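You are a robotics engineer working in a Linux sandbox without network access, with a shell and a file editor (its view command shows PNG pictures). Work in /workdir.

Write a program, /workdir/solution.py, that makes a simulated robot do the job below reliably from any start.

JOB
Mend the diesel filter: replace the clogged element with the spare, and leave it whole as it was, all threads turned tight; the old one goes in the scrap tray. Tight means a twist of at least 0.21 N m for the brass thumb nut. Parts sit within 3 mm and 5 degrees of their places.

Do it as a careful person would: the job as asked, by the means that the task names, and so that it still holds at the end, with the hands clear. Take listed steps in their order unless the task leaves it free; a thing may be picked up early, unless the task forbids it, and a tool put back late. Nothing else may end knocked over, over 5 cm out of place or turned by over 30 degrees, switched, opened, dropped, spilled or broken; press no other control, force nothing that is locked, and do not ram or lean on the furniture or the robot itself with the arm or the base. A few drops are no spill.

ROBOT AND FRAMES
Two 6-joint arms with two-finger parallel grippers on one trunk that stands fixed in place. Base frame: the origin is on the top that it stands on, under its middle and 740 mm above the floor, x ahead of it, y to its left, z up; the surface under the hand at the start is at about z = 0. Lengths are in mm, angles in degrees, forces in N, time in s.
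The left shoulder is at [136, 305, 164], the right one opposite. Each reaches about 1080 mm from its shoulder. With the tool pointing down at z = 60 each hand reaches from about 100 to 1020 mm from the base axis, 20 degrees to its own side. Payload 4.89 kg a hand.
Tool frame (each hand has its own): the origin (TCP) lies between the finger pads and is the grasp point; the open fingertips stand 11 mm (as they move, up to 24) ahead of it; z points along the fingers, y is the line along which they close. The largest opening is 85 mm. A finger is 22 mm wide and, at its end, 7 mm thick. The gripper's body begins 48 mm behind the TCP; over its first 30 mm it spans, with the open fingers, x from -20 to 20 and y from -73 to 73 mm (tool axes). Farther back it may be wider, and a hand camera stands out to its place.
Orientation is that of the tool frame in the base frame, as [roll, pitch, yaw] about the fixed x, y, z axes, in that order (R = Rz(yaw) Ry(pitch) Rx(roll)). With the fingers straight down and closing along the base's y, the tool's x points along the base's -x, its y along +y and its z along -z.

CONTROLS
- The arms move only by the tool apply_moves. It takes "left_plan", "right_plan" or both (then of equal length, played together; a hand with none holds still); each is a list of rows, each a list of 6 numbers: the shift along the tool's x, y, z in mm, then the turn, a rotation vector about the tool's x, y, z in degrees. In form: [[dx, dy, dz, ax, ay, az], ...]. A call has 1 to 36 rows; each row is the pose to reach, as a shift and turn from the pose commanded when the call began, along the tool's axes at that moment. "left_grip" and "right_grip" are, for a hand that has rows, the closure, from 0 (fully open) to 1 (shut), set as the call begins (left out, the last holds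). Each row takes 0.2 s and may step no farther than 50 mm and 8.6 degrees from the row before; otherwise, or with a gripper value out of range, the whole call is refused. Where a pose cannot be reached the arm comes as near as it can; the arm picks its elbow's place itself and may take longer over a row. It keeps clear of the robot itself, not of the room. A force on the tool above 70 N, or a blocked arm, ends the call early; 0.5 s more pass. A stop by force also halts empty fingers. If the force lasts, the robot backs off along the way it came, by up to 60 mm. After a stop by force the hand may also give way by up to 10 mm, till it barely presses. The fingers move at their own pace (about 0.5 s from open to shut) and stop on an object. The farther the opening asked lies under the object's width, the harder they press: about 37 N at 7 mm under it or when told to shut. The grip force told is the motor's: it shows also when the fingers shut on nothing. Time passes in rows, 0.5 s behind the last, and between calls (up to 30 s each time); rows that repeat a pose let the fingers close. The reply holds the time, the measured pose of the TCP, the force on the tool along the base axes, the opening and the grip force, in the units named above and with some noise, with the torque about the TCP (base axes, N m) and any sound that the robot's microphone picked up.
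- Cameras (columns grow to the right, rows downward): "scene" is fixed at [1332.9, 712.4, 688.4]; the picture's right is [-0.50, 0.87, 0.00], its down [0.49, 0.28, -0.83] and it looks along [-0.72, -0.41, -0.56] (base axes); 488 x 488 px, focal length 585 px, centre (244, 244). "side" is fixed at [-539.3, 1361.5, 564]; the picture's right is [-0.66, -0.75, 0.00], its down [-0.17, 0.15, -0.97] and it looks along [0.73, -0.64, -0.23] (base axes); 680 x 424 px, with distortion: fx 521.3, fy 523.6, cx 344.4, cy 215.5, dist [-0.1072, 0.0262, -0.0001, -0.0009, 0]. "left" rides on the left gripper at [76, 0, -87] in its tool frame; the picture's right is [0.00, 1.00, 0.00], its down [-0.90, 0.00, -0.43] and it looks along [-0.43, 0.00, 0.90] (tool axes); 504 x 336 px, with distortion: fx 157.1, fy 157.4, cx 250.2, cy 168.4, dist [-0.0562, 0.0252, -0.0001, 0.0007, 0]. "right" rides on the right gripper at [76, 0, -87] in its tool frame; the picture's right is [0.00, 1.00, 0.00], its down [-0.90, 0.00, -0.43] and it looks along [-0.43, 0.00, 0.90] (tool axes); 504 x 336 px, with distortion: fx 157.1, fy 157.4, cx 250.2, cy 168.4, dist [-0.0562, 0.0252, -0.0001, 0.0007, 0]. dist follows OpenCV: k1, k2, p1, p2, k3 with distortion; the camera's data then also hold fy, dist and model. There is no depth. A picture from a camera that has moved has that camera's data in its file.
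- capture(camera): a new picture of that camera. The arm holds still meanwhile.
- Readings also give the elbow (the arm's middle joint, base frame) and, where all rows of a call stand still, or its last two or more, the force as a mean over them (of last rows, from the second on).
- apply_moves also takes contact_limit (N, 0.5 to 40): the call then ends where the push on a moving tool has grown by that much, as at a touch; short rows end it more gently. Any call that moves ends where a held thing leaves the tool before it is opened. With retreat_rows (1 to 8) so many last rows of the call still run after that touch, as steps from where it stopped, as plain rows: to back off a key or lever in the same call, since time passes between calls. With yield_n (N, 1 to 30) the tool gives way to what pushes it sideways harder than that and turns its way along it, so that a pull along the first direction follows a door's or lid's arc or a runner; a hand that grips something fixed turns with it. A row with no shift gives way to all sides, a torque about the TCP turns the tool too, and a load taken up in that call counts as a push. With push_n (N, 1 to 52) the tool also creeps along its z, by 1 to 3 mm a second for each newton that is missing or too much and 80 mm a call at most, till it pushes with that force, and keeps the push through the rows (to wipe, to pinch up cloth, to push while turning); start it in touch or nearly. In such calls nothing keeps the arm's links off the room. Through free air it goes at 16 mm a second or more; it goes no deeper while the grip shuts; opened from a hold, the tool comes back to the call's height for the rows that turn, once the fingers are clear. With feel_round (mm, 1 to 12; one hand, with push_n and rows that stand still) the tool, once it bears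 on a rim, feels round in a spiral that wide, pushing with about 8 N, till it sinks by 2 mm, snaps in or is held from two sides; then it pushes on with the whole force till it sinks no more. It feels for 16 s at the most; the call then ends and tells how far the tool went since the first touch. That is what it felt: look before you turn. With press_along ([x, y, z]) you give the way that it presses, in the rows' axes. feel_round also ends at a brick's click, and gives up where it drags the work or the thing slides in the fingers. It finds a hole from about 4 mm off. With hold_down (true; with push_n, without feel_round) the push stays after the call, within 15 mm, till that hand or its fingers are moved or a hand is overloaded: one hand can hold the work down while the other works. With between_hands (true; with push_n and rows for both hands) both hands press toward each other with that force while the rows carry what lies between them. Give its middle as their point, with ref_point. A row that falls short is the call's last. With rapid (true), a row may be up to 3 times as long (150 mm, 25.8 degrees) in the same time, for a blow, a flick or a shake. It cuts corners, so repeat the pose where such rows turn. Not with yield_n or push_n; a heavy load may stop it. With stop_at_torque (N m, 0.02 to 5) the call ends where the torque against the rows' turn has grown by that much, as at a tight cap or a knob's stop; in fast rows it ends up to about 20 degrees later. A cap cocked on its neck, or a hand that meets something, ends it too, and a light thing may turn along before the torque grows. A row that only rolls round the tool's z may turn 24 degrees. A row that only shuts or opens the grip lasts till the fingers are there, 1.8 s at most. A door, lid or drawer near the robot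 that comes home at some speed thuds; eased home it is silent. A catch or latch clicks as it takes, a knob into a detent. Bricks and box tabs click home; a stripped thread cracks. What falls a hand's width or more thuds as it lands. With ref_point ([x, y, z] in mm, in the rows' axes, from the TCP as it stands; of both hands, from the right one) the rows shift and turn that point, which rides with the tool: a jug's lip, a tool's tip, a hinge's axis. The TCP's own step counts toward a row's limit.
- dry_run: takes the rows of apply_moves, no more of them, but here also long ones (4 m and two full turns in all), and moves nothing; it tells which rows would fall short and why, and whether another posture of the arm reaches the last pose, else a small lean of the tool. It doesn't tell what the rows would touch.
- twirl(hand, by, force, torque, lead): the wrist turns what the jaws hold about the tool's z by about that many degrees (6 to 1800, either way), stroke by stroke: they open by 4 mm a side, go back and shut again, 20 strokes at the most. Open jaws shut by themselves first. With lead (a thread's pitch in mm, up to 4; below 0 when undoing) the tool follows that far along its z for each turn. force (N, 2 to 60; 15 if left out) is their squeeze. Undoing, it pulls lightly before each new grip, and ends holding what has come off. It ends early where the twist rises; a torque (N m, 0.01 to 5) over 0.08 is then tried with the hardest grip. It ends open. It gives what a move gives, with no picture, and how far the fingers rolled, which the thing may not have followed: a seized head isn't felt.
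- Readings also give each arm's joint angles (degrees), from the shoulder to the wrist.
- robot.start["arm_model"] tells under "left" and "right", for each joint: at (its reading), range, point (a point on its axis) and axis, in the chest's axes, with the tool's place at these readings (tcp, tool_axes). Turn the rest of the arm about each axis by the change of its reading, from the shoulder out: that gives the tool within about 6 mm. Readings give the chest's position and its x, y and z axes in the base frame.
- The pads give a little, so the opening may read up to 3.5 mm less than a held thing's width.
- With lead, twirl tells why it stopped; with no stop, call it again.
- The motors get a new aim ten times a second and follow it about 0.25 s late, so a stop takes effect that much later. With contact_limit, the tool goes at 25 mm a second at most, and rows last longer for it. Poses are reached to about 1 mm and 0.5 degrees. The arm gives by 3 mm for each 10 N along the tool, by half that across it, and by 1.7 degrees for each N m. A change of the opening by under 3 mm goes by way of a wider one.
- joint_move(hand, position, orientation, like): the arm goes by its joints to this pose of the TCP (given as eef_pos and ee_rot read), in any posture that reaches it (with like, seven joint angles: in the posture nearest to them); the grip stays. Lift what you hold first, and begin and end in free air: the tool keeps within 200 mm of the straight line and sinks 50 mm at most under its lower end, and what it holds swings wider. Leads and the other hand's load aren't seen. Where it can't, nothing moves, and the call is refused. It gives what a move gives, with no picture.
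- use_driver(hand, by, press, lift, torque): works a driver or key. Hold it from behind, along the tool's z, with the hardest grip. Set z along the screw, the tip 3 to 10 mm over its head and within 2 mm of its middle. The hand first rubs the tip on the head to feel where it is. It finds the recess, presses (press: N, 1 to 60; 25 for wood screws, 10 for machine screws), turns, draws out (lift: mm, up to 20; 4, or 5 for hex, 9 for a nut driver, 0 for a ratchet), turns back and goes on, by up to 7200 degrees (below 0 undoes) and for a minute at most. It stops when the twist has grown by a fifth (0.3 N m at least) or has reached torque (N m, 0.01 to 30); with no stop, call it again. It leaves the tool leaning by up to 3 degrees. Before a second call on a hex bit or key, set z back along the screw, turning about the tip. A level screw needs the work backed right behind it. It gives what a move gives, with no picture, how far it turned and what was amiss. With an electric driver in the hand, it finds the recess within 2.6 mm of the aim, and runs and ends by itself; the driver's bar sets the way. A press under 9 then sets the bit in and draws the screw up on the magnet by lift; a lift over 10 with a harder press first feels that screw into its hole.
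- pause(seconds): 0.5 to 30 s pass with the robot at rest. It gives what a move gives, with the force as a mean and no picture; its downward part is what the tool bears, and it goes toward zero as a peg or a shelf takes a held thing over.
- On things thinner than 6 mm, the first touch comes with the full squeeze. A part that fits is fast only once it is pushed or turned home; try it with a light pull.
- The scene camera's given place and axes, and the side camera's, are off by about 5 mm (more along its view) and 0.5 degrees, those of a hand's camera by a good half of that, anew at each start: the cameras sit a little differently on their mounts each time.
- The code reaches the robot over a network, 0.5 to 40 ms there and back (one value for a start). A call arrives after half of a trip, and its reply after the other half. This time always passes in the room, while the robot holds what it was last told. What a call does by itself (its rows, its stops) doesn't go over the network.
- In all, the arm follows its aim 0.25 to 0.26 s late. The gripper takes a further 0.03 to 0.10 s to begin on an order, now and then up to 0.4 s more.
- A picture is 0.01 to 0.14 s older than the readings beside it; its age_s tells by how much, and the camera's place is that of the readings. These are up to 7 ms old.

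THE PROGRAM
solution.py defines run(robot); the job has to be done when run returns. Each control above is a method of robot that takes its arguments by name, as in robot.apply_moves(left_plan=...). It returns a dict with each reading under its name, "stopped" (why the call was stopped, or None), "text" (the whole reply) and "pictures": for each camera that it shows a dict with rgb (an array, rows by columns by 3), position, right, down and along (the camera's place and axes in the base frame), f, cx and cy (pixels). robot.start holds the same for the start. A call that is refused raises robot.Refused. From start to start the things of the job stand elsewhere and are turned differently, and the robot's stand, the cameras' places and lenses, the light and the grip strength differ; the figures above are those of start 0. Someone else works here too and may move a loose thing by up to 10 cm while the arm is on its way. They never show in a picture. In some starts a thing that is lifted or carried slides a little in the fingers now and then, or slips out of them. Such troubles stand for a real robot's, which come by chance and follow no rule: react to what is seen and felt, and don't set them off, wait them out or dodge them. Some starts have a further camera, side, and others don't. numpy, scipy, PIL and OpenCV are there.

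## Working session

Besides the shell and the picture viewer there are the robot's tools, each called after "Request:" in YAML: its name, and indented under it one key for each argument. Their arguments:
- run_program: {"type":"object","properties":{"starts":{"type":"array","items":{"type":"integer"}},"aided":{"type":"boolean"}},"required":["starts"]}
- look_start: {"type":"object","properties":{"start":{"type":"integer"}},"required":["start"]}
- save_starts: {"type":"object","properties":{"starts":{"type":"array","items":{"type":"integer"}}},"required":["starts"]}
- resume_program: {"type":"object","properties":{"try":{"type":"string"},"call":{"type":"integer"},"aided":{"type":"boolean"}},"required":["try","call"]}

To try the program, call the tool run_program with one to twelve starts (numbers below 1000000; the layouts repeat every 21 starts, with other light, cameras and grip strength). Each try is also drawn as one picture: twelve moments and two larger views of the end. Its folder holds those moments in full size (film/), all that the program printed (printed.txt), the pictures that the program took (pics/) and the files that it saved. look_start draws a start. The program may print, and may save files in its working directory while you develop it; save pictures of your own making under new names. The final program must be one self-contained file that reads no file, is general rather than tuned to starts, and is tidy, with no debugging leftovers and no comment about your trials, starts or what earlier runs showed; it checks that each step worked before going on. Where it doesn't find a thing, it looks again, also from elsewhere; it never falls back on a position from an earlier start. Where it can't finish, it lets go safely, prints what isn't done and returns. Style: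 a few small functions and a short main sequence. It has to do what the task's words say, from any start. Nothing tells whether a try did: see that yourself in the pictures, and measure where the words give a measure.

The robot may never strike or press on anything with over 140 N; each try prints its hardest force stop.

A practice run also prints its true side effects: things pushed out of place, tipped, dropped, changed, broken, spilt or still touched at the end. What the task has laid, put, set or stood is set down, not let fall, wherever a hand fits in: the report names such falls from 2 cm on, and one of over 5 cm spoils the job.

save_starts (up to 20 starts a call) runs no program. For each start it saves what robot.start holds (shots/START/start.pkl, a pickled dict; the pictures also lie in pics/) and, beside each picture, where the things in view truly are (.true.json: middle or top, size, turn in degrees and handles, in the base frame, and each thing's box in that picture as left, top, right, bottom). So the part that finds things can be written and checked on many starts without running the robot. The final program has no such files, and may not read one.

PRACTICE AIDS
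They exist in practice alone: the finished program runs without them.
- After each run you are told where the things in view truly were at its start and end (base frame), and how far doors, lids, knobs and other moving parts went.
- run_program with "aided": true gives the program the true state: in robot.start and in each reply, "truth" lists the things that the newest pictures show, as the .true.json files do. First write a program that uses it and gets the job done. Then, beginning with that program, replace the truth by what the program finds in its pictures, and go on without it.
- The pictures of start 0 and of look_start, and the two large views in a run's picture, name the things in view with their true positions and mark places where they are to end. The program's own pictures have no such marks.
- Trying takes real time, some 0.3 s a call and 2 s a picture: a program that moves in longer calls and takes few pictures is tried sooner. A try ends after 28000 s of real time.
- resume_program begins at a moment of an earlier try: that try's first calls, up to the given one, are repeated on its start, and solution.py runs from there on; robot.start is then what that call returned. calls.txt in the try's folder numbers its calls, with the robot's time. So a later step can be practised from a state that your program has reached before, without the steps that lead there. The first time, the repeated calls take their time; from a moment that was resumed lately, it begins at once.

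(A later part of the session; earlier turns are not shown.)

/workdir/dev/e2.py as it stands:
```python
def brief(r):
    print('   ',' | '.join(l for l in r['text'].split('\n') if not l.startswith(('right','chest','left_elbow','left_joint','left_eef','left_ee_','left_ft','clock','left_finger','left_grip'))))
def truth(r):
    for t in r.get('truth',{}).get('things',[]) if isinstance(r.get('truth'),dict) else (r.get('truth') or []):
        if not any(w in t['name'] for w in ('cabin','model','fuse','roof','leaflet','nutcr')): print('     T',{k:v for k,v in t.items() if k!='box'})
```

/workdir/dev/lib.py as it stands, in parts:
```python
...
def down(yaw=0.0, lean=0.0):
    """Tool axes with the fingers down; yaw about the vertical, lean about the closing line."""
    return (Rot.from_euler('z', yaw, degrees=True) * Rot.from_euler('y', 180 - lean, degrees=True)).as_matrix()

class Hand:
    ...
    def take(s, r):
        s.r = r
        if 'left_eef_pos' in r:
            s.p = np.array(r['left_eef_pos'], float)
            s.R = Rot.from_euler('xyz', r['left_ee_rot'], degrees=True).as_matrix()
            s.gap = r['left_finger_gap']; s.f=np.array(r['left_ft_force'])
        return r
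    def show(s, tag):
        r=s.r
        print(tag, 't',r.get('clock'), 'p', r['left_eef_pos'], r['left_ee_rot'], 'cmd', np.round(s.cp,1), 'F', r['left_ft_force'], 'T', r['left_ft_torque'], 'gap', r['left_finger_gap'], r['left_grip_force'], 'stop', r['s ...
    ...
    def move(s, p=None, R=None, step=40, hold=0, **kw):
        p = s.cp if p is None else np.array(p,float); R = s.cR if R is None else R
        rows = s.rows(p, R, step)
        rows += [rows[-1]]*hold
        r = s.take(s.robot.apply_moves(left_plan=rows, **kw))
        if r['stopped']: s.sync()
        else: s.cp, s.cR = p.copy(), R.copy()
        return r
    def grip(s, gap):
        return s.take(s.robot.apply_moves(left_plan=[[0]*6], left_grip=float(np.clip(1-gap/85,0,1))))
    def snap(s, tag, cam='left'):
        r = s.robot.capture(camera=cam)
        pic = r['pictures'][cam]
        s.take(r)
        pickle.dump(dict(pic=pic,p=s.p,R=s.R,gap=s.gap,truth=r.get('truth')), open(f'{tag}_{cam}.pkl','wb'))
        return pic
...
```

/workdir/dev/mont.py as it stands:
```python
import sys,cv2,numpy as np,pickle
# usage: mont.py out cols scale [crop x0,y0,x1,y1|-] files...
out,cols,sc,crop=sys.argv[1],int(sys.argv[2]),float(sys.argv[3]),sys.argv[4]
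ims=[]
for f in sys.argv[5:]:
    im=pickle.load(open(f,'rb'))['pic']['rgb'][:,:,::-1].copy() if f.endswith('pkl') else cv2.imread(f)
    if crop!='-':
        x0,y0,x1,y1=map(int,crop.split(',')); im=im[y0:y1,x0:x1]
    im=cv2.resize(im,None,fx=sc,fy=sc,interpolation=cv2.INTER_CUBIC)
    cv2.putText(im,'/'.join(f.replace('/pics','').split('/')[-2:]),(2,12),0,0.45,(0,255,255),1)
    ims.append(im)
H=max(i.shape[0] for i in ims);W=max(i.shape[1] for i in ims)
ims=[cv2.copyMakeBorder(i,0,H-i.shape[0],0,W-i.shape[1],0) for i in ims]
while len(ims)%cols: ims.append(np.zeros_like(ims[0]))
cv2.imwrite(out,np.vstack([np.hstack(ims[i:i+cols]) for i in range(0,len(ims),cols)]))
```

View /workdir/pics/z.png

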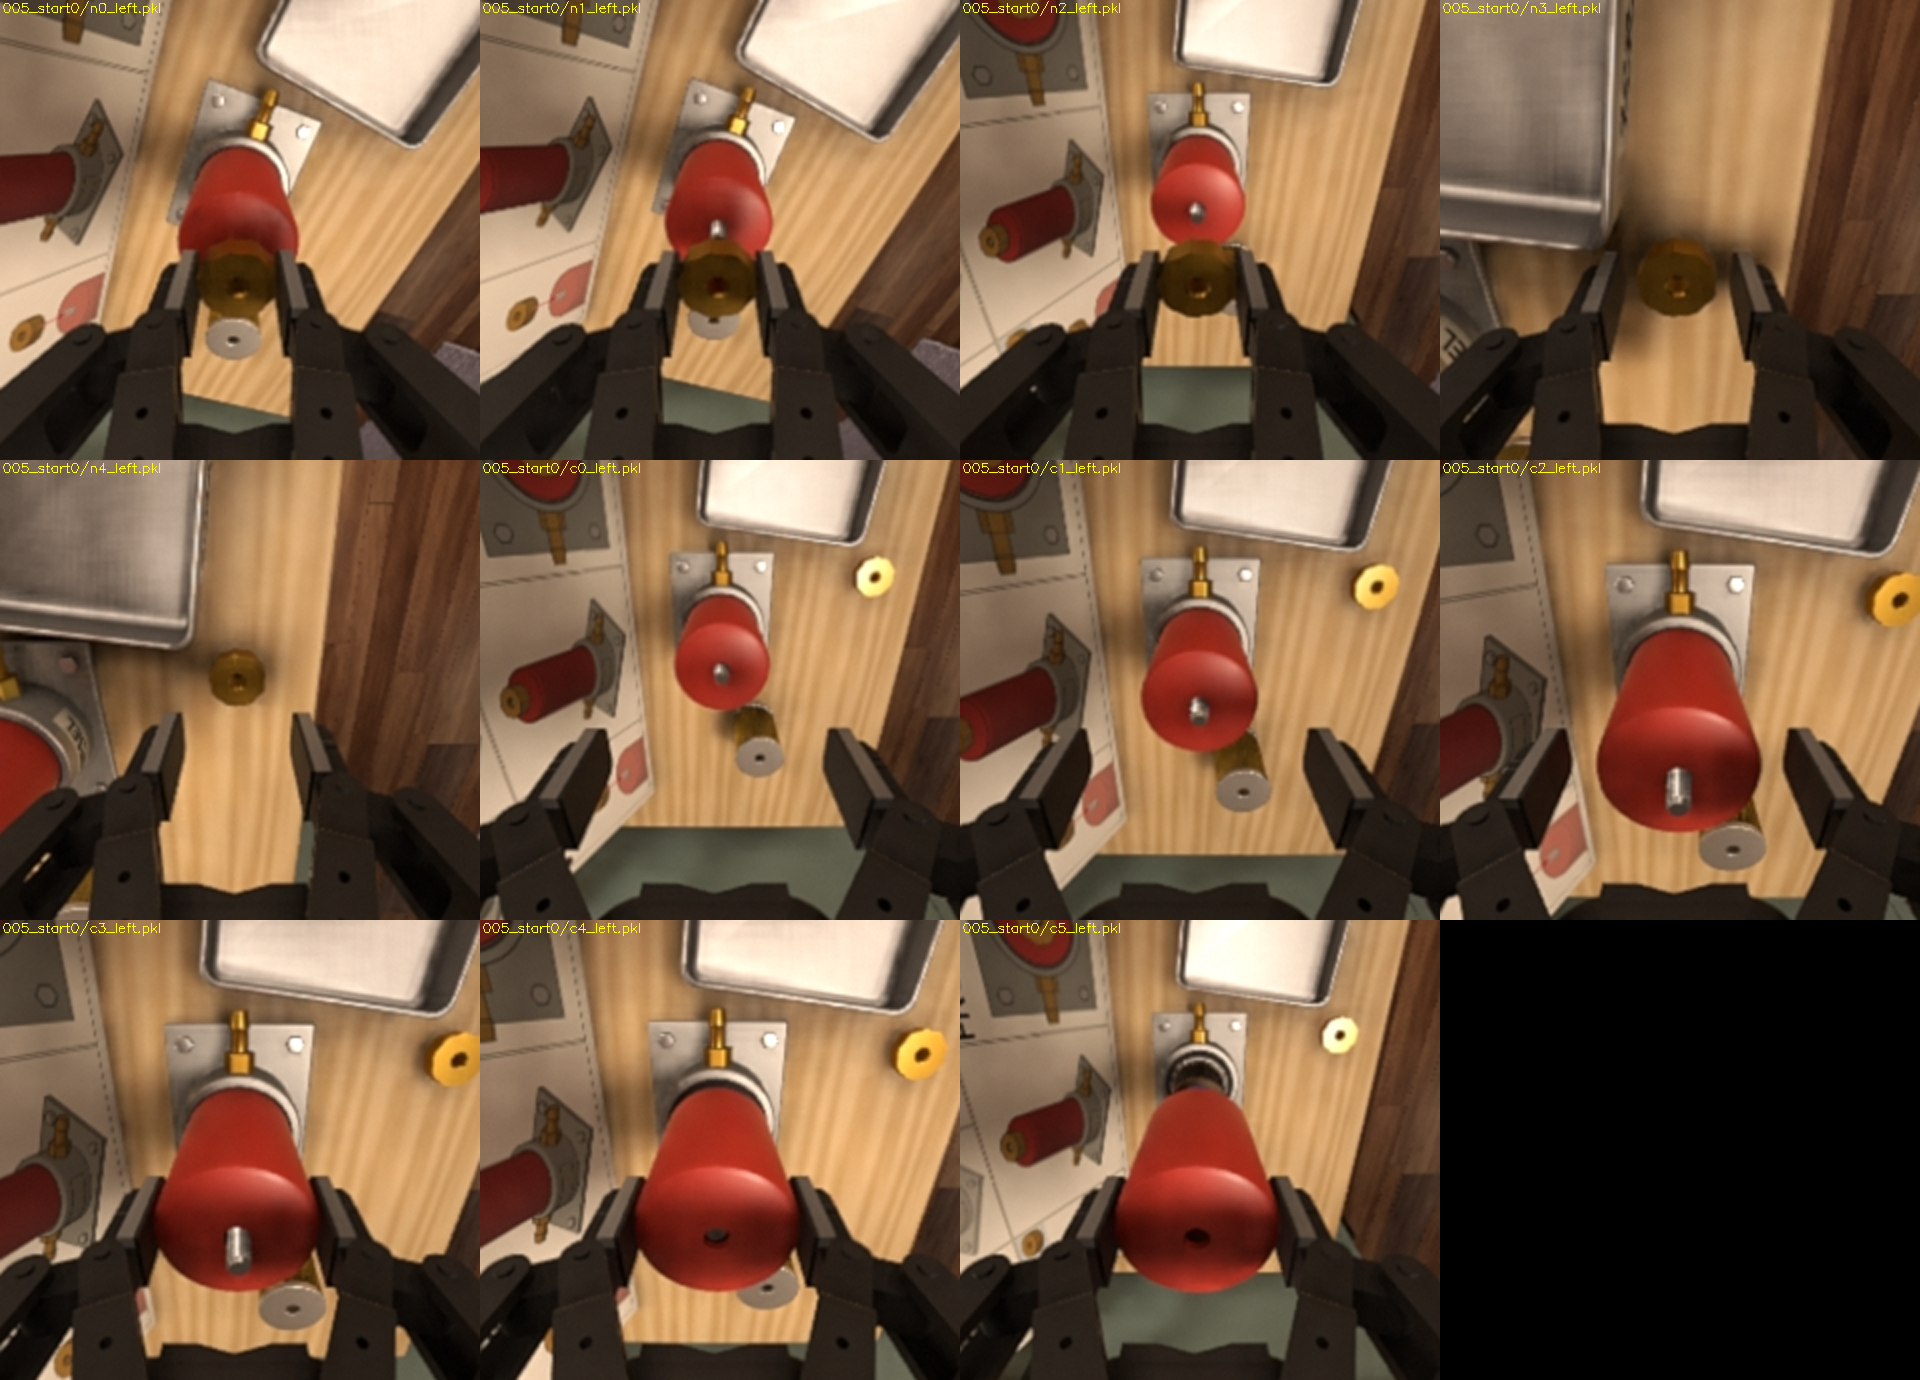

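View /workdir/pics/z2.png

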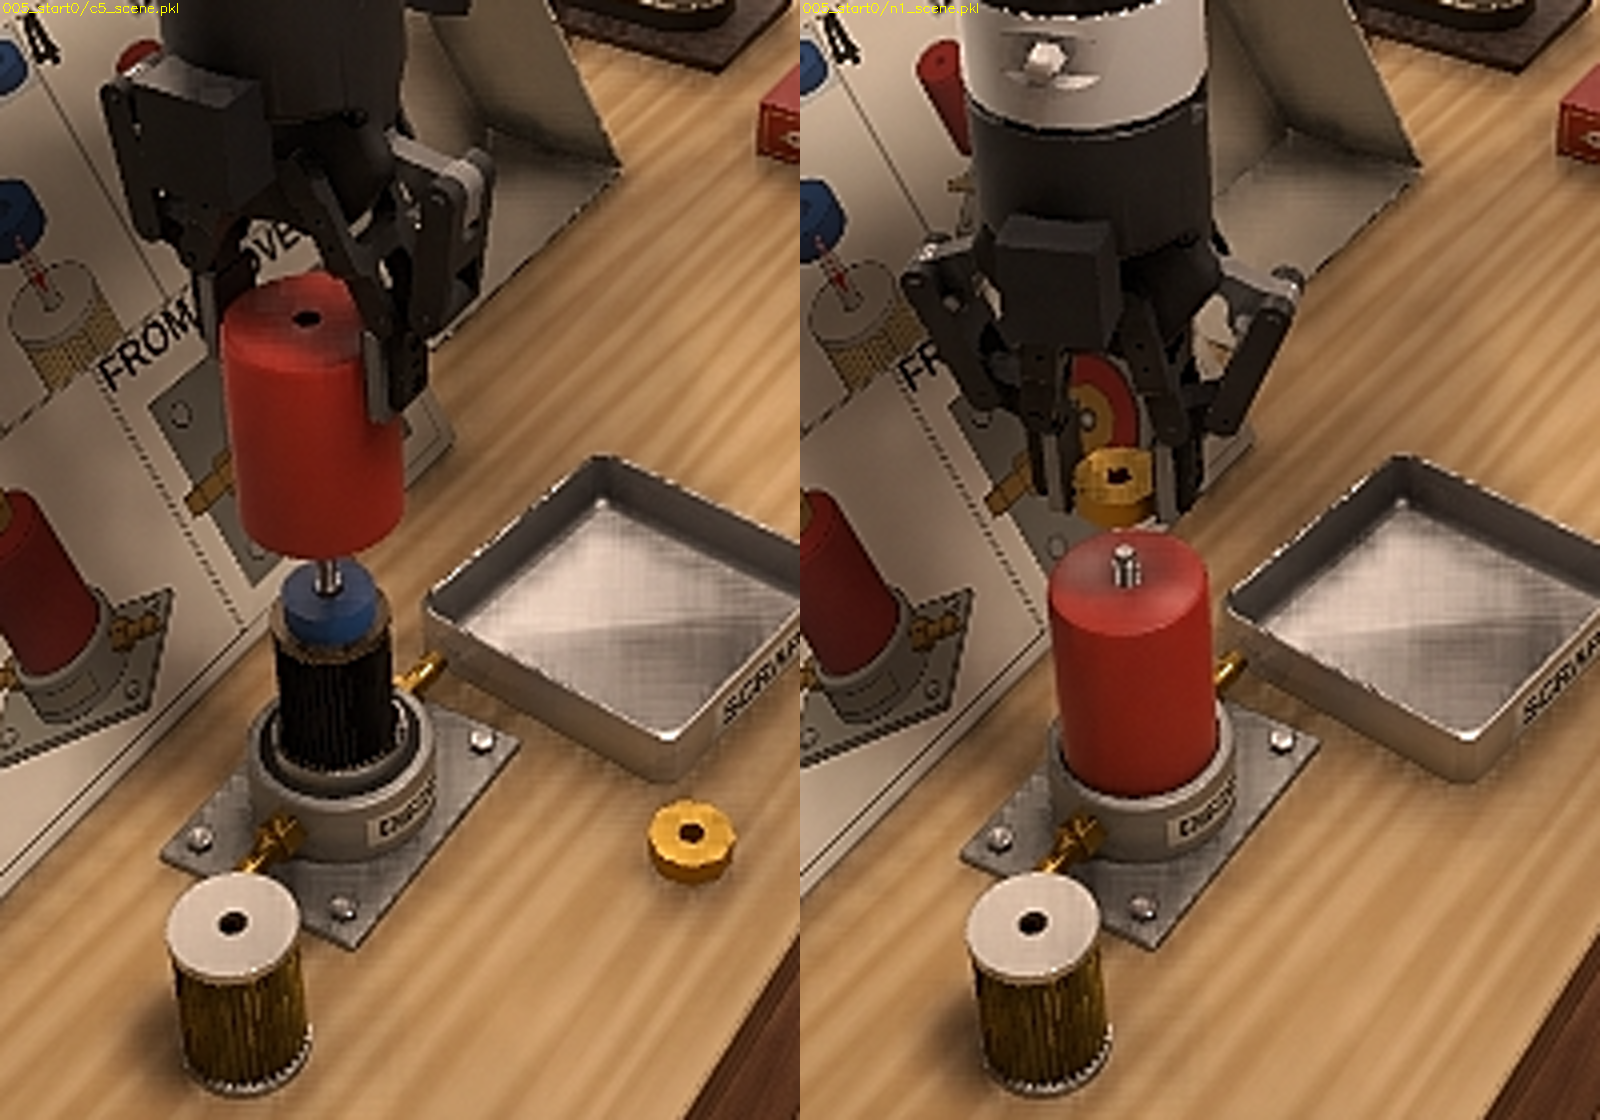

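```bash
cd /workdir; grep -A1 "^touch" runs/005_start0/printed.txt | tail -1; tail -3 runs/005_start0/calls.txt; cat > dev/e3.py <<'EOF'
def run(robot):
    h=Hand(robot)
    h.move([830,320,225],down(0))
    h.move([480,300,225]); h.snap('c6'); h.move([480,300,85]); h.show('over')
    r=h.move([480,300,60],step=2,contact_limit=4); h.show('touch'); brief(r)
    h.grip(85); h.snap('c7'); h.move([480,300,130]); h.snap('c8'); truth(h.r)
    h.move([480,300,220]); h.move([830,320,220]); h.snap('r0')
    h.move([830,320,160],left_grip=0.4,hold=2); h.snap('r1')
    h.move([830,320,125],step=10,hold=2); h.show('ring'); h.snap('r2')
    h.grip(27); h.show('grip'); h.snap('r3')
    r=h.move([830,320,135],step=2,contact_limit=10); h.show('lift'); brief(r); h.snap('r4'); truth(h.r)
    if r['stopped']: return
    r=h.move([830,320,180],step=10,hold=3); h.show('lift'); brief(r); h.snap('r5')
    h.move([500,430,180]); h.snap('r6'); h.move([500,430,40])
    r=h.move([500,430,15],step=2,contact_limit=4); h.show('touch')
    h.grip(50); h.snap('r7'); h.move([500,430,70]); h.snap('r8'); truth(h.r)
    h.move([500,430,200],left_grip=0.2); h.move([830,320,200]); h.snap('e0')
    h.move([830,320,150],hold=2); h.snap('e1')
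    h.move([830,320,100],step=10,hold=2); h.snap('e2')
    h.grip(39); h.show('grip'); h.snap('e3')
    r=h.move([830,320,110],step=2,contact_limit=15); h.show('lift'); brief(r); 
    if r['stopped']: return
    r=h.move([830,320,215],step=10,hold=3); h.show('lift'); brief(r); h.snap('e4'); h.snap('e4','scene'); truth(h.r)
    h.move([694,372,215]); h.snap('e5'); h.move([694,372,85])
    r=h.move([694,372,55],step=2,contact_limit=4); h.show('touch')
    h.grip(65); h.snap('e6'); h.move([694,372,200]); h.snap('e7'); truth(h.r)
    h.move([830,320,200]); h.snap('s0'); h.move([830,320,160],hold=2); h.snap('s1'); h.move([860,320,130],hold=2); h.snap('s2'); h.snap('s2','scene')
    h.move([940,355,130],hold=2); h.snap('s3')
    h.move([940,355,64],step=15,hold=2); h.snap('s4')
    h.grip(39); h.show('grip'); h.snap('s5')
    h.move([940,355,215],step=20); h.move([830,320,215],hold=2); h.snap('s6'); truth(h.r); h.show('over')
EOF
cat dev/lib.py dev/e2.py dev/e3.py > solution.py
```

```text
    left joints allow a turn about the tool's z of: [160.0, -180.0] | stopped in row 13 (left hand): the force on the tool changed by as much as was asked; the commanded pose now lies on the row's line, as far along as the tool got
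69 261.6 s apply_moves
70 261.6 s capture
71 261.6 s capture
```

Request:
resume_program:
  try: "005_start0"
  call: 69
  aided: true

```text
start 0: the program crashed; ended at 325 s after 67 calls; force stops 0; side effects: diesel element is still touched; picture: runs/006_start0/film.png
truly, at the start (base frame, mm): spare middle [940.0, 355.0, 32.0], turned 54.0 degrees; filter cover middle [830.0, 320.0, 76.0], turned -180.0 degrees; brass thumb nut middle [830.0, 320.0, 124.0], turned -180.0 degrees; scrap tray top [694.0, 372.0, 4.0], turned -7.0 degrees; model boat leaflet middle [469.0, -20.0, 133.0], turned -90.0 degrees; cabin roof middle [322.0, -20.0, 21.0], turned -90.0 degrees; model hull middle [205.0, -20.0, 26.0], turned -90.0 degrees; red cabin middle [290.0, 280.0, 21.0], turned -90.0 degrees; blue cabin middle [290.0, 390.0, 17.0], turned -90.0 degrees
truly, at the end (base frame, mm): spare middle [831.0, 321.0, 160.0], turned 54.0 degrees; pressure ring middle [499.0, 431.0, 6.0], turned 179.0 degrees; filter cover middle [480.0, 302.0, 41.0], turned 179.0 degrees; brass thumb nut middle [789.0, 450.0, 8.0], turned 175.0 degrees; clogged element middle [695.0, 372.0, 36.0], turned -175.0 degrees; scrap tray top [694.0, 372.0, 4.0], turned -7.0 degrees; diesel filter leaflet middle [831.0, 143.0, 133.0], turned 180.0 degrees; scrap tray middle [694.0, 372.0, 15.0], turned 173.0 degrees; model boat leaflet middle [469.0, -20.0, 133.0], turned -90.0 degrees; cabin roof middle [322.0, -20.0, 21.0], turned -90.0 degrees; model hull middle [205.0, -20.0, 26.0], turned -90.0 degrees; fuse box leaflet middle [820.0, -81.0, 133.0], turned 0.0 degrees; nutcracker middle [1270.0, 260.0, 196.0], turned 180.0 degrees; red cabin middle [290.0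, 280.0, 21.0], turned -90.0 degrees
truly, parts that move: nutcracker lever turns from 0 (shut) to 76 (open) degrees: -0 at the start, -0 to -0 on the way, -0 at the end
], 'yaw': 175.0, 'tilt': 0, 'foot_top_z': [0.0, 15.0]}
     T {'name': 'clogged element', 'centre': [695.0, 372.0, 36.0], 'size': [44.0, 44.0, 64.0], 'yaw': -175.0, 'tilt': 0, 'foot_top_z': [4.0, 68.0]}
     T {'name': 'scrap tray', 'top': [694.0, 372.0, 4.0], 'size': [116.0, 116.0], 'yaw': -7.0}
     T {'name': 'scrap tray', 'centre': [694.0, 372.0, 15.0], 'size': [130.0, 130.0, 30.0], 'yaw': 173.0, 'tilt': 0, 'foot_top_z': [0.0, 30.0]}
grip t 320.7 p [940.5, 354.3, 64.3] [-180.0, 0.2, 179.8] cmd [940. 355.  64.] F [0.5, -0.2, -0.3] T [-0.01, 0.03, 0.03] gap 43.7 18.1 stop None q [-4.5, 64.0, 0.0, 32.4, 96.7, 90.0, -4.7] []
     T {'name': 'spare', 'centre': [831.0, 321.0, 160.0], 'size': [44.0, 44.0, 64.0], 'yaw': 54.0, 'tilt': 0, 'foot_top_z': [128.0, 192.0]}
     T {'name': 'pressure ring', 'centre': [499.0, 431.0, 6.0], 'size': [34.0, 32.0, 12.0], 'yaw': 179.0, 'tilt': 0, 'foot_top_z': [0.0, 12.0]}
     T {'name': 'filter cover', 'centre': [480.0, 302.0, 41.0], 'size': [59.0, 59.0, 81.0], 'yaw': 179.0, 'tilt': 0, 'foot_top_z': [0.0, 81.0]}
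     T {'name': 'brass thumb nut', 'centre': [789.0, 450.0, 8.0], 'size': [32.0, 32.0, 15.0], 'yaw': 175.0, 'tilt': 0, 'foot_top_z': [0.0, 15.0]}
     T {'name': 'clogged element', 'centre': [695.0, 372.0, 36.0], 'size': [44.0, 44.0, 64.0], 'yaw': -175.0, 'tilt': 0, 'foot_top_z': [4.0, 68.0]}
     T {'name': 'scrap tray', 'top': [694.0, 372.0, 4.0], 'size': [116.0, 116.0], 'yaw': -7.0}
     T {'name': 'scrap tray', 'centre': [694.0, 372.0, 15.0], 'size': [130.0, 130.0, 30.0], 'yaw': 173.0, 'tilt': 0, 'foot_top_z': [0.0, 30.0]}
Traceback (most recent call last):
  File "solution.py", line 89, in run
    h.move([940,355,215],step=20); h.move([830,320,215],hold=2); h.snap('s6'); truth(h.r); h.show('over')
                                                                                           ~~~~~~^^^^^^^^
  File "solution.py", line 22, in show
    print(tag, 't',r.get('clock'), 'p', r['left_eef_pos'], r['left_ee_rot'], 'cmd', np.round(s.cp,1), 'F', r['left_ft_force'], 'T', r['left_ft_torque'], 'gap', r['left_finger_gap'], r['left_grip_force'], 'stop', r['stopped'], 'q',r['left_joint angles'], list(r.get('pictures',{})))
                                        ~^^^^^^^^^^^^^^^^
KeyError: 'left_eef_pos'
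```

```bash
cd /workdir; grep -v "  T {" runs/006_start0/printed.txt | cut -c1-220|head -24; R=runs/006_start0; python3 -c "
import pickle
for n in ('s4','s5','s6'):
    d=pickle.load(open('$R/'+n+'_left.pkl','rb')); print(d['p'],d['gap'])
"; tail -4 $R/calls.txt; python3 dev/mont.py pics/z.png 6 1.6 150,70,350,280 $R/c[678]_left.pkl $R/[re]?_left.pkl  $R/s?_left.pkl; python3 dev/mont.py pics/z2.png 2 3 100,180,400,460 $R/*scene.pkl
```

```text
over t 266.2 p [478.4, 302.2, 86.1] [179.8, 0.0, 179.8] cmd [480. 300.  85.] F [-0.3, -0.4, -1.7] T [-0.01, 0.0, -0.04] gap 58.9 21.8 stop None q [-2.2, 2.8, 0.0, 128.8, 131.6, 90.2, -2.3] []
touch t 268.3 p [480.4, 300.9, 74.3] [179.9, 0.0, 179.8] cmd [480.4 300.9  74.3] F [0.0, 0.4, -0.9] T [-0.05, -0.04, -0.01] gap 58.9 22.1 stop stopped in row 8 (left hand): the force on the tool changed by as much as was
    left joints allow a turn about the tool's z of: [170.0, -170.0] | stopped in row 8 (left hand): the force on the tool changed by as much as was asked; the commanded pose now lies on the row's line, as far along as th
ring t 276.8 p [830.5, 320.3, 123.4] [179.6, 0.2, 179.8] cmd [830. 320. 125.] F [0.1, -0.4, -0.7] T [0.02, 0.0, -0.02] gap 51.0 0.1 stop None q [-2.4, 42.8, 0.0, 63.7, 106.7, 90.4, -2.6] []
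grip t 277.8 p [830.5, 320.3, 123.4] [179.6, 0.2, 179.8] cmd [830. 320. 125.] F [-0.3, -0.1, -0.2] T [0.01, 0.01, 0.02] gap 32.3 21.6 stop None q [-2.4, 42.8, 0.0, 63.7, 106.7, 90.4, -2.6] []
lift t 279.3 p [829.6, 319.9, 133.9] [179.6, 0.3, 179.8] cmd [830. 320. 135.] F [2.2, -0.6, 0.1] T [0.0, -0.01, -0.02] gap 32.3 22.2 stop None q [-2.4, 42.2, 0.0, 63.1, 105.6, 90.4, -2.6] []
    left joints allow a turn about the tool's z of: [170.0, -170.0]
lift t 281.4 p [829.3, 320.3, 178.4] [179.6, 0.2, 179.8] cmd [830. 320. 180.] F [0.0, -0.4, 0.2] T [0.02, 0.01, 0.01] gap 32.3 21.7 stop None q [-2.4, 40.7, 0.0, 59.0, 99.9, 90.4, -2.6] []
    left_mean force: [-0.16, 0.1, -0.13] | left joints allow a turn about the tool's z of: [170.0, -170.0]
touch t 287.7 p [499.7, 430.8, 24.4] [-180.0, 0.1, 179.7] cmd [499.7 430.8  24.4] F [-0.3, 0.3, 1.1] T [0.0, 0.01, 0.02] gap 32.3 21.9 stop stopped in row 10 (left hand): the force on the tool changed by as much as was a
grip t 298.8 p [829.5, 320.3, 101.8] [-180.0, 0.2, 179.8] cmd [830. 320. 100.] F [0.0, 0.0, -0.7] T [-0.03, 0.02, 0.01] gap 44.2 22.2 stop None q [-2.6, 43.6, 0.0, 65.6, 109.3, 90.0, -2.8] []
lift t 300.3 p [829.8, 320.6, 110.3] [-180.0, 0.2, 179.8] cmd [830. 320. 110.] F [0.2, -0.9, -1.4] T [0.0, -0.01, -0.02] gap 44.2 21.2 stop None q [-2.6, 43.2, 0.0, 64.9, 108.2, 90.0, -2.8] []
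    left joints allow a turn about the tool's z of: [170.0, -170.0]
lift t 303.6 p [830.4, 319.8, 215.2] [-180.0, 0.2, 179.8] cmd [830. 320. 215.] F [0.3, 0.0, -0.3] T [0.03, 0.0, 0.01] gap 44.2 21.7 stop None q [-2.5, 40.1, 0.0, 54.6, 94.9, 90.0, -2.8] []
    left_mean force: [0.07, 0.03, -0.36] | left joints allow a turn about the tool's z of: [170.0, -170.0]
touch t 310.1 p [694.2, 371.6, 71.1] [-180.0, 0.2, 179.8] cmd [694.2 371.6  71.1] F [-0.1, -0.2, 0.1] T [0.02, 0.01, 0.0] gap 43.5 20.9 stop stopped in row 9 (left hand): the force on the tool changed by as much as was a
grip t 320.7 p [940.5, 354.3, 64.3] [-180.0, 0.2, 179.8] cmd [940. 355.  64.] F [0.5, -0.2, -0.3] T [-0.01, 0.03, 0.03] gap 43.7 18.1 stop None q [-4.5, 64.0, 0.0, 32.4, 96.7, 90.0, -4.7] []
Traceback (most recent call last):
  File "solution.py", line 89, in run
    h.move([940,355,215],step=20); h.move([830,320,215],hold=2); h.snap('s6'); truth(h.r); h.show('over')
[940.5 354.4  64.1] 64.7
[940.5 354.3  64.3] 43.7
[831.3 320.9 191.9] 43.7
133 320.7 s capture
134 322.8 s apply_moves
135 324.5 s apply_moves
136 324.5 s capture
```

View /workdir/pics/z.png

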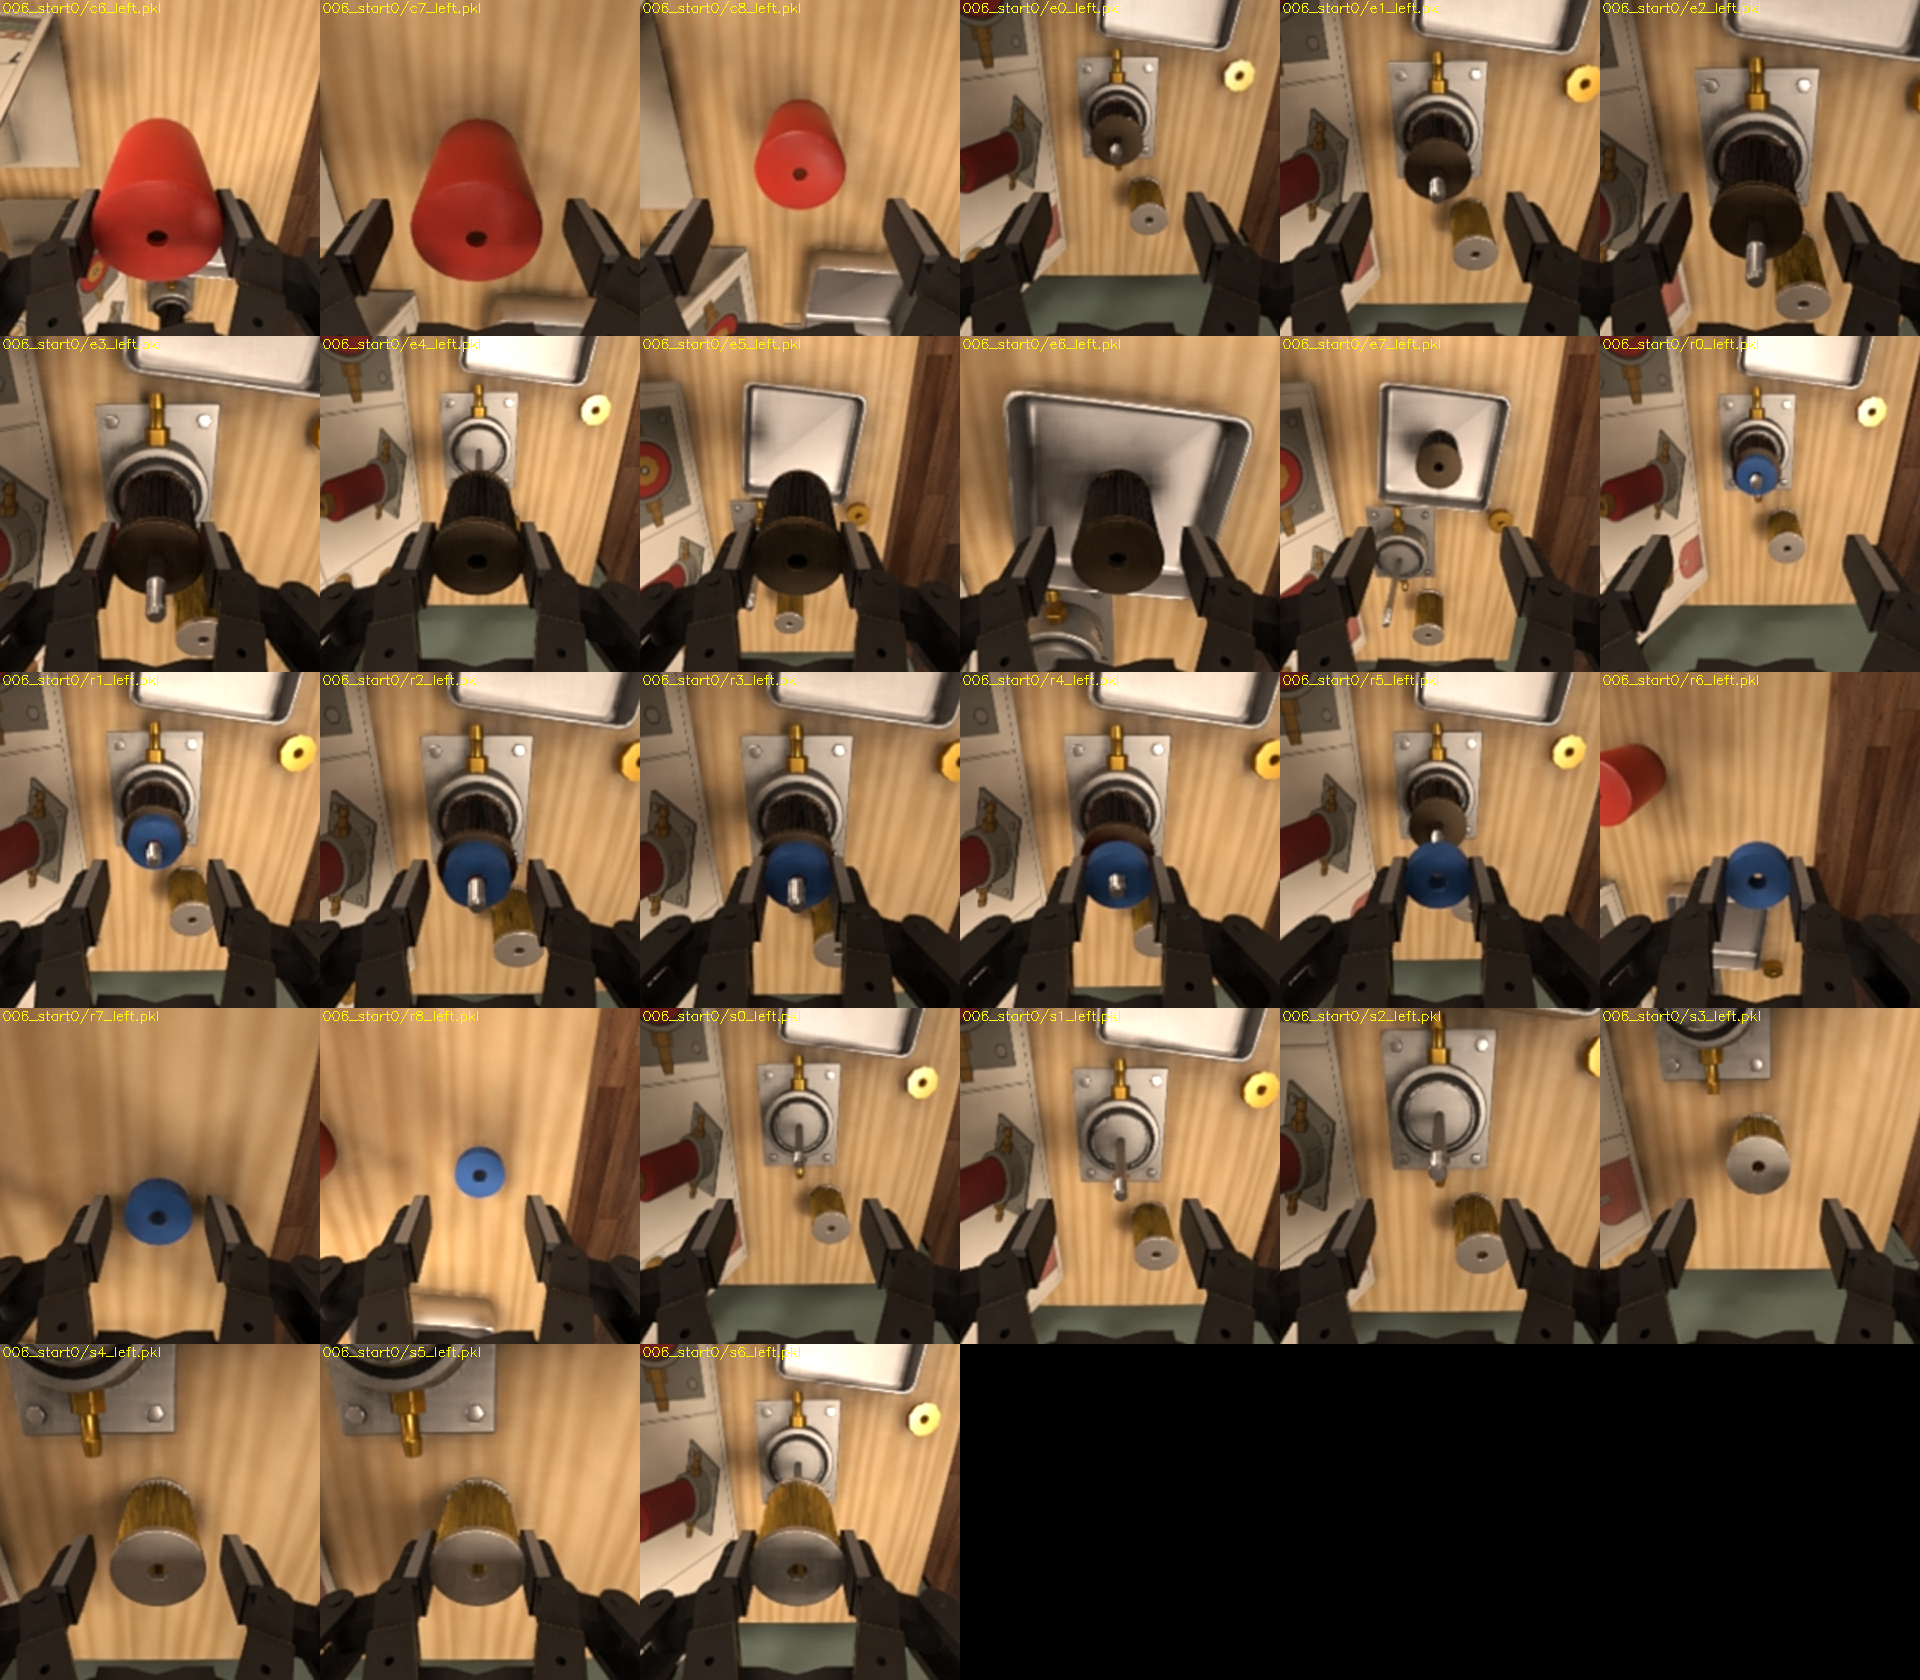

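View /workdir/pics/z2.png

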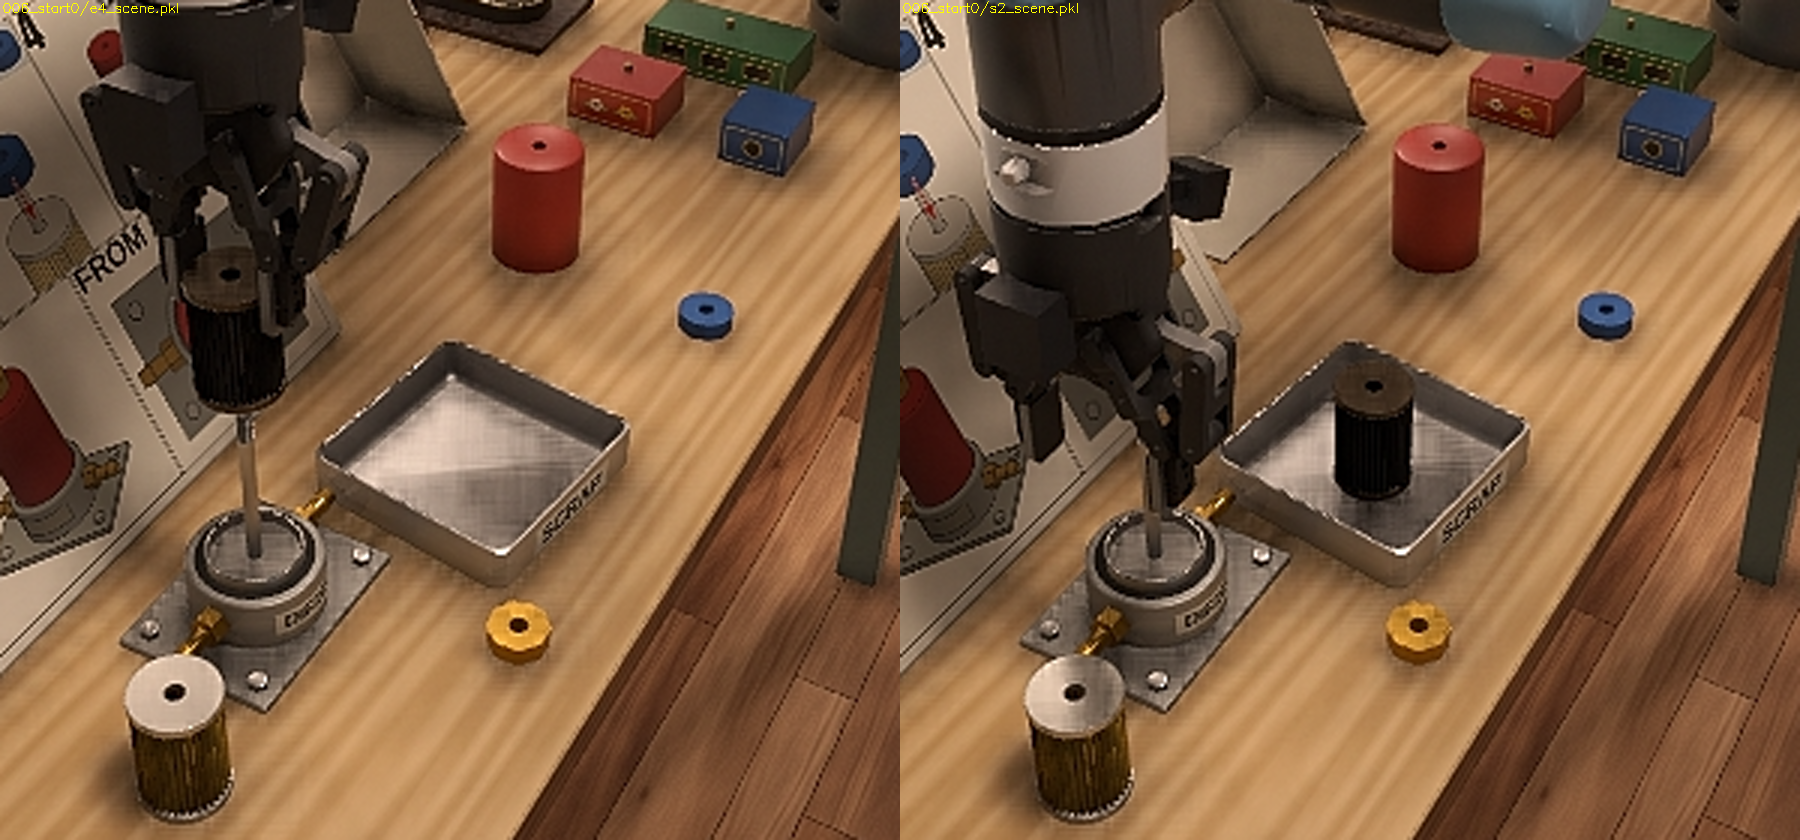

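```bash
cd /workdir; python3 - <<'EOF'
s=open('dev/lib.py').read()
s=s.replace("        s.take(r)\n        pickle","        s.tr=r\n        pickle")
s+='''    def settle(s, p, R=None, tol=0.25, n=5):
        p=np.array(p,float); R=s.cR.copy() if R is None else R
        s.move(p,R,hold=1)
        for i in range(n):
            e=p-s.p; w=Rot.from_matrix(R@s.R.T).as_rotvec()
            if np.linalg.norm(e[:2])<tol and np.degrees(np.linalg.norm(w))<0.3: break
            s.move(s.cp+0.7*e, Rot.from_rotvec(0.7*w).as_matrix()@s.cR, hold=1)
            print('    settle',np.round(e,2),np.round(np.degrees(w),2))
'''
open('dev/lib.py','w').write(s)
EOF
cat > dev/e3.py <<'EOF'
def run(robot):
    h=Hand(robot)
    h.move(h.p+[0,0,15]); 
    for dx,dy in [(0,0),(1,0),(2,0),(3,0),(4,0),(6,0),(-1,0),(-2,0),(-3,0),(0,1),(0,2),(0,3),(0,-2),(0,-3)]:
        h.settle([830+dx,320+dy,200],down(0)); p0=h.p.copy()
        r=h.move(h.cp+[0,0,-20],step=1.5,contact_limit=5,hold=2); print(dx,dy,p0,end=' '); h.show('ins'); print('     mean',r.get('left_mean force'))
        h.move(h.cp*[1,1,0]+[0,0,200],step=5)
    h.snap('s7'); truth(h.tr)
    h.settle([830,320,200],down(0))
    r=h.move(h.cp+[0,0,-85],step=5,contact_limit=6); h.show('ins')
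    r=h.move(h.cp+[0,0,-25],step=2,contact_limit=6); h.show('ins')
    h.snap('s8'); truth(h.tr)
    h.grip(60); h.move([830,320,200],step=20); h.snap('s9'); truth(h.tr)
    h.move([499,431,200]); h.move([499,431,60]); h.settle([499.3,431,26]); h.grip(27); h.show('ring')
    h.move([499,431,200]); h.move([830,320,200]); h.move([830,320,160])
    for dx,dy in [(0,0),(1,0),(2,0),(3,0),(6,0),(-1,0),(-2,0),(-3,0),(0,1),(0,2),(0,3),(0,-2),(0,-3)]:
        h.settle([830+dx,320+dy,160],down(0)); p0=h.p.copy()
        r=h.move(h.cp+[0,0,-18],step=1.5,contact_limit=5,hold=2); print(dx,dy,p0,end=' '); h.show('ins'); print('     mean',r.get('left_mean force'))
        h.move(h.cp*[1,1,0]+[0,0,160],step=5)
    h.snap('r9'); truth(h.tr)
    h.settle([830,320,160],down(0))
    r=h.move(h.cp+[0,0,-45],step=2,contact_limit=6); h.show('ins')
    h.grip(50); h.move([830,320,220],step=20); h.snap('r10'); truth(h.tr)
    h.move([480,302,220],left_grip=0.0); h.move([480,302,120]); h.settle([480,301.5,75]); h.grip(54); h.show('cover')
    h.move([480,302,220]); h.move([830,320,220]); h.move([830,320,140],step=10)
    for dx,dy in [(0,0),(1,0),(2,0),(3,0),(-1,0),(-2,0),(-3,0),(0,1),(0,2),(0,3),(0,-2),(0,-3)]:
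        h.settle([830+dx,320+dy,128],down(0)); p0=h.p.copy()
        r=h.move(h.cp+[0,0,-25],step=1.5,contact_limit=5,hold=2); print(dx,dy,p0,end=' '); h.show('ins'); print('     mean',r.get('left_mean force'))
        h.move(h.cp*[1,1,0]+[0,0,128],step=5)
    h.settle([830,320,128],down(0))
    r=h.move(h.cp+[0,0,-25],step=1.5,contact_limit=6); h.show('ins')
    h.grip(85); h.move([830,320,200],step=20); h.snap('c9'); truth(h.tr)
    h.move([789,450,200],left_grip=0.4); h.move([789,450,60]); h.settle([789,450,27]); h.grip(27); h.show('nut')
    h.move([789,450,180]); h.move([830,320,180]); h.settle([830,320,162]); h.snap('n9'); truth(h.tr)
EOF
cat dev/lib.py dev/e2.py dev/e3.py > solution.py
```

```text
(no output)
```

Request:
resume_program:
  try: "006_start0"
  call: 135
  aided: true

```text
start 0: the program ran to its end; ended at 719 s after 348 calls; force stops 0; side effects: none; picture: runs/007_start0/film.png
truly, at the start (base frame, mm): spare middle [940.0, 355.0, 32.0], turned 54.0 degrees; filter cover middle [830.0, 320.0, 76.0], turned -180.0 degrees; brass thumb nut middle [830.0, 320.0, 124.0], turned -180.0 degrees; scrap tray top [694.0, 372.0, 4.0], turned -7.0 degrees; model boat leaflet middle [469.0, -20.0, 133.0], turned -90.0 degrees; cabin roof middle [322.0, -20.0, 21.0], turned -90.0 degrees; model hull middle [205.0, -20.0, 26.0], turned -90.0 degrees; red cabin middle [290.0, 280.0, 21.0], turned -90.0 degrees; blue cabin middle [290.0, 390.0, 17.0], turned -90.0 degrees
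truly, at the end (base frame, mm): spare middle [774.0, 259.0, 21.0], turned -95.0 degrees; filter cover middle [830.0, 319.0, 76.0], turned 179.0 degrees; brass thumb nut middle [874.0, 425.0, 8.0], turned 172.0 degrees; clogged element middle [695.0, 372.0, 36.0], turned 180.0 degrees; scrap tray top [694.0, 372.0, 4.0], turned -7.0 degrees; diesel filter leaflet middle [831.0, 143.0, 133.0], turned 180.0 degrees; scrap tray middle [694.0, 372.0, 15.0], turned 173.0 degrees; model boat leaflet middle [469.0, -20.0, 133.0], turned -90.0 degrees; cabin roof middle [322.0, -20.0, 21.0], turned -90.0 degrees; model hull middle [205.0, -20.0, 26.0], turned -90.0 degrees; fuse box leaflet middle [820.0, -81.0, 133.0], turned 0.0 degrees; nutcracker middle [1270.0, 260.0, 196.0], turned 180.0 degrees; red cabin middle [290.0, 280.0, 21.0], turned -90.0 degrees
truly, parts that move: nutcracker lever turns from 0 (shut) to 76 (open) degrees: -0 at the start, -0 to -0 on the way, -0 at the end
0.   0.1]
    settle [0.  0.3 0.1] [0.2 0.2 0.1]
ins t 702.7 p [830.2, 319.3, 109.3] [-179.9, 0.0, 179.9] cmd [830.2 319.3 109.3] F [-0.8, 0.7, 0.2] T [-0.01, -0.02, 0.04] gap 58.6 21.1 stop stopped in row 16 (left hand): the force on the tool changed by as much as was asked; the commanded pose now lies on the row's line, as far along as the tool got q [-2.5, 43.4, 0.0, 64.7, 108.1, 89.9, -2.6] []
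     T {'name': 'spare', 'centre': [774.0, 259.0, 21.0], 'size': [44.0, 44.0, 64.0], 'yaw': -95.0, 'tilt': 90, 'foot_top_z': [-10.0, 52.0]}
     T {'name': 'filter cover', 'centre': [830.0, 319.0, 76.0], 'size': [59.0, 59.0, 81.0], 'yaw': 179.0, 'tilt': 0, 'foot_top_z': [35.0, 116.0]}
     T {'name': 'brass thumb nut', 'centre': [789.0, 450.0, 8.0], 'size': [32.0, 32.0, 15.0], 'yaw': 175.0, 'tilt': 0, 'foot_top_z': [0.0, 15.0]}
     T {'name': 'clogged element', 'centre': [695.0, 372.0, 36.0], 'size': [44.0, 44.0, 64.0], 'yaw': 180.0, 'tilt': 0, 'foot_top_z': [4.0, 68.0]}
     T {'name': 'scrap tray', 'top': [694.0, 372.0, 4.0], 'size': [116.0, 116.0], 'yaw': -7.0}
     T {'name': 'scrap tray', 'centre': [694.0, 372.0, 15.0], 'size': [130.0, 130.0, 30.0], 'yaw': 173.0, 'tilt': 0, 'foot_top_z': [0.0, 30.0]}
    settle [-1.7 -1.8  1.8] [ 0.   0.1 -0.1]
    settle [ 0.8 -0.5 -0.7] [0.  0.1 0. ]
    settle [ 0.5  0.2 -0.5] [0.  0.1 0. ]
    settle [ 1.1  0.6 -0.7] [ 0.2 -0.3 -0.1]
    settle [ 0.5  0.6 -0.5] [-0.1 -0.2 -0.1]
nut t 714.2 p [788.7, 449.6, 26.1] [-180.0, -0.2, -180.0] cmd [789.8 449.4  26.6] F [0.4, 0.0, -0.5] T [-0.02, 0.0, -0.01] gap 27.1 0.0 stop None q [-12.9, 42.4, 0.0, 79.9, 122.0, 90.1, -12.9] []
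    settle [ 0.9  1.1 -1.3] [-0.13 -0.14 -0.21]
     T {'name': 'spare', 'centre': [774.0, 259.0, 21.0], 'size': [44.0, 44.0, 64.0], 'yaw': -95.0, 'tilt': 90, 'foot_top_z': [-10.0, 52.0]}
     T {'name': 'filter cover', 'centre': [830.0, 319.0, 76.0], 'size': [59.0, 59.0, 81.0], 'yaw': 179.0, 'tilt': 0, 'foot_top_z': [35.0, 116.0]}
     T {'name': 'brass thumb nut', 'centre': [874.0, 425.0, 8.0], 'size': [32.0, 32.0, 15.0], 'yaw': 172.0, 'tilt': 0, 'foot_top_z': [0.0, 15.0]}
     T {'name': 'clogged element', 'centre': [695.0, 372.0, 36.0], 'size': [44.0, 44.0, 64.0], 'yaw': 180.0, 'tilt': 0, 'foot_top_z': [4.0, 68.0]}
     T {'name': 'scrap tray', 'top': [694.0, 372.0, 4.0], 'size': [116.0, 116.0], 'yaw': -7.0}
     T {'name': 'scrap tray', 'centre': [694.0, 372.0, 15.0], 'size': [130.0, 130.0, 30.0], 'yaw': 173.0, 'tilt': 0, 'foot_top_z': [0.0, 30.0]}
```

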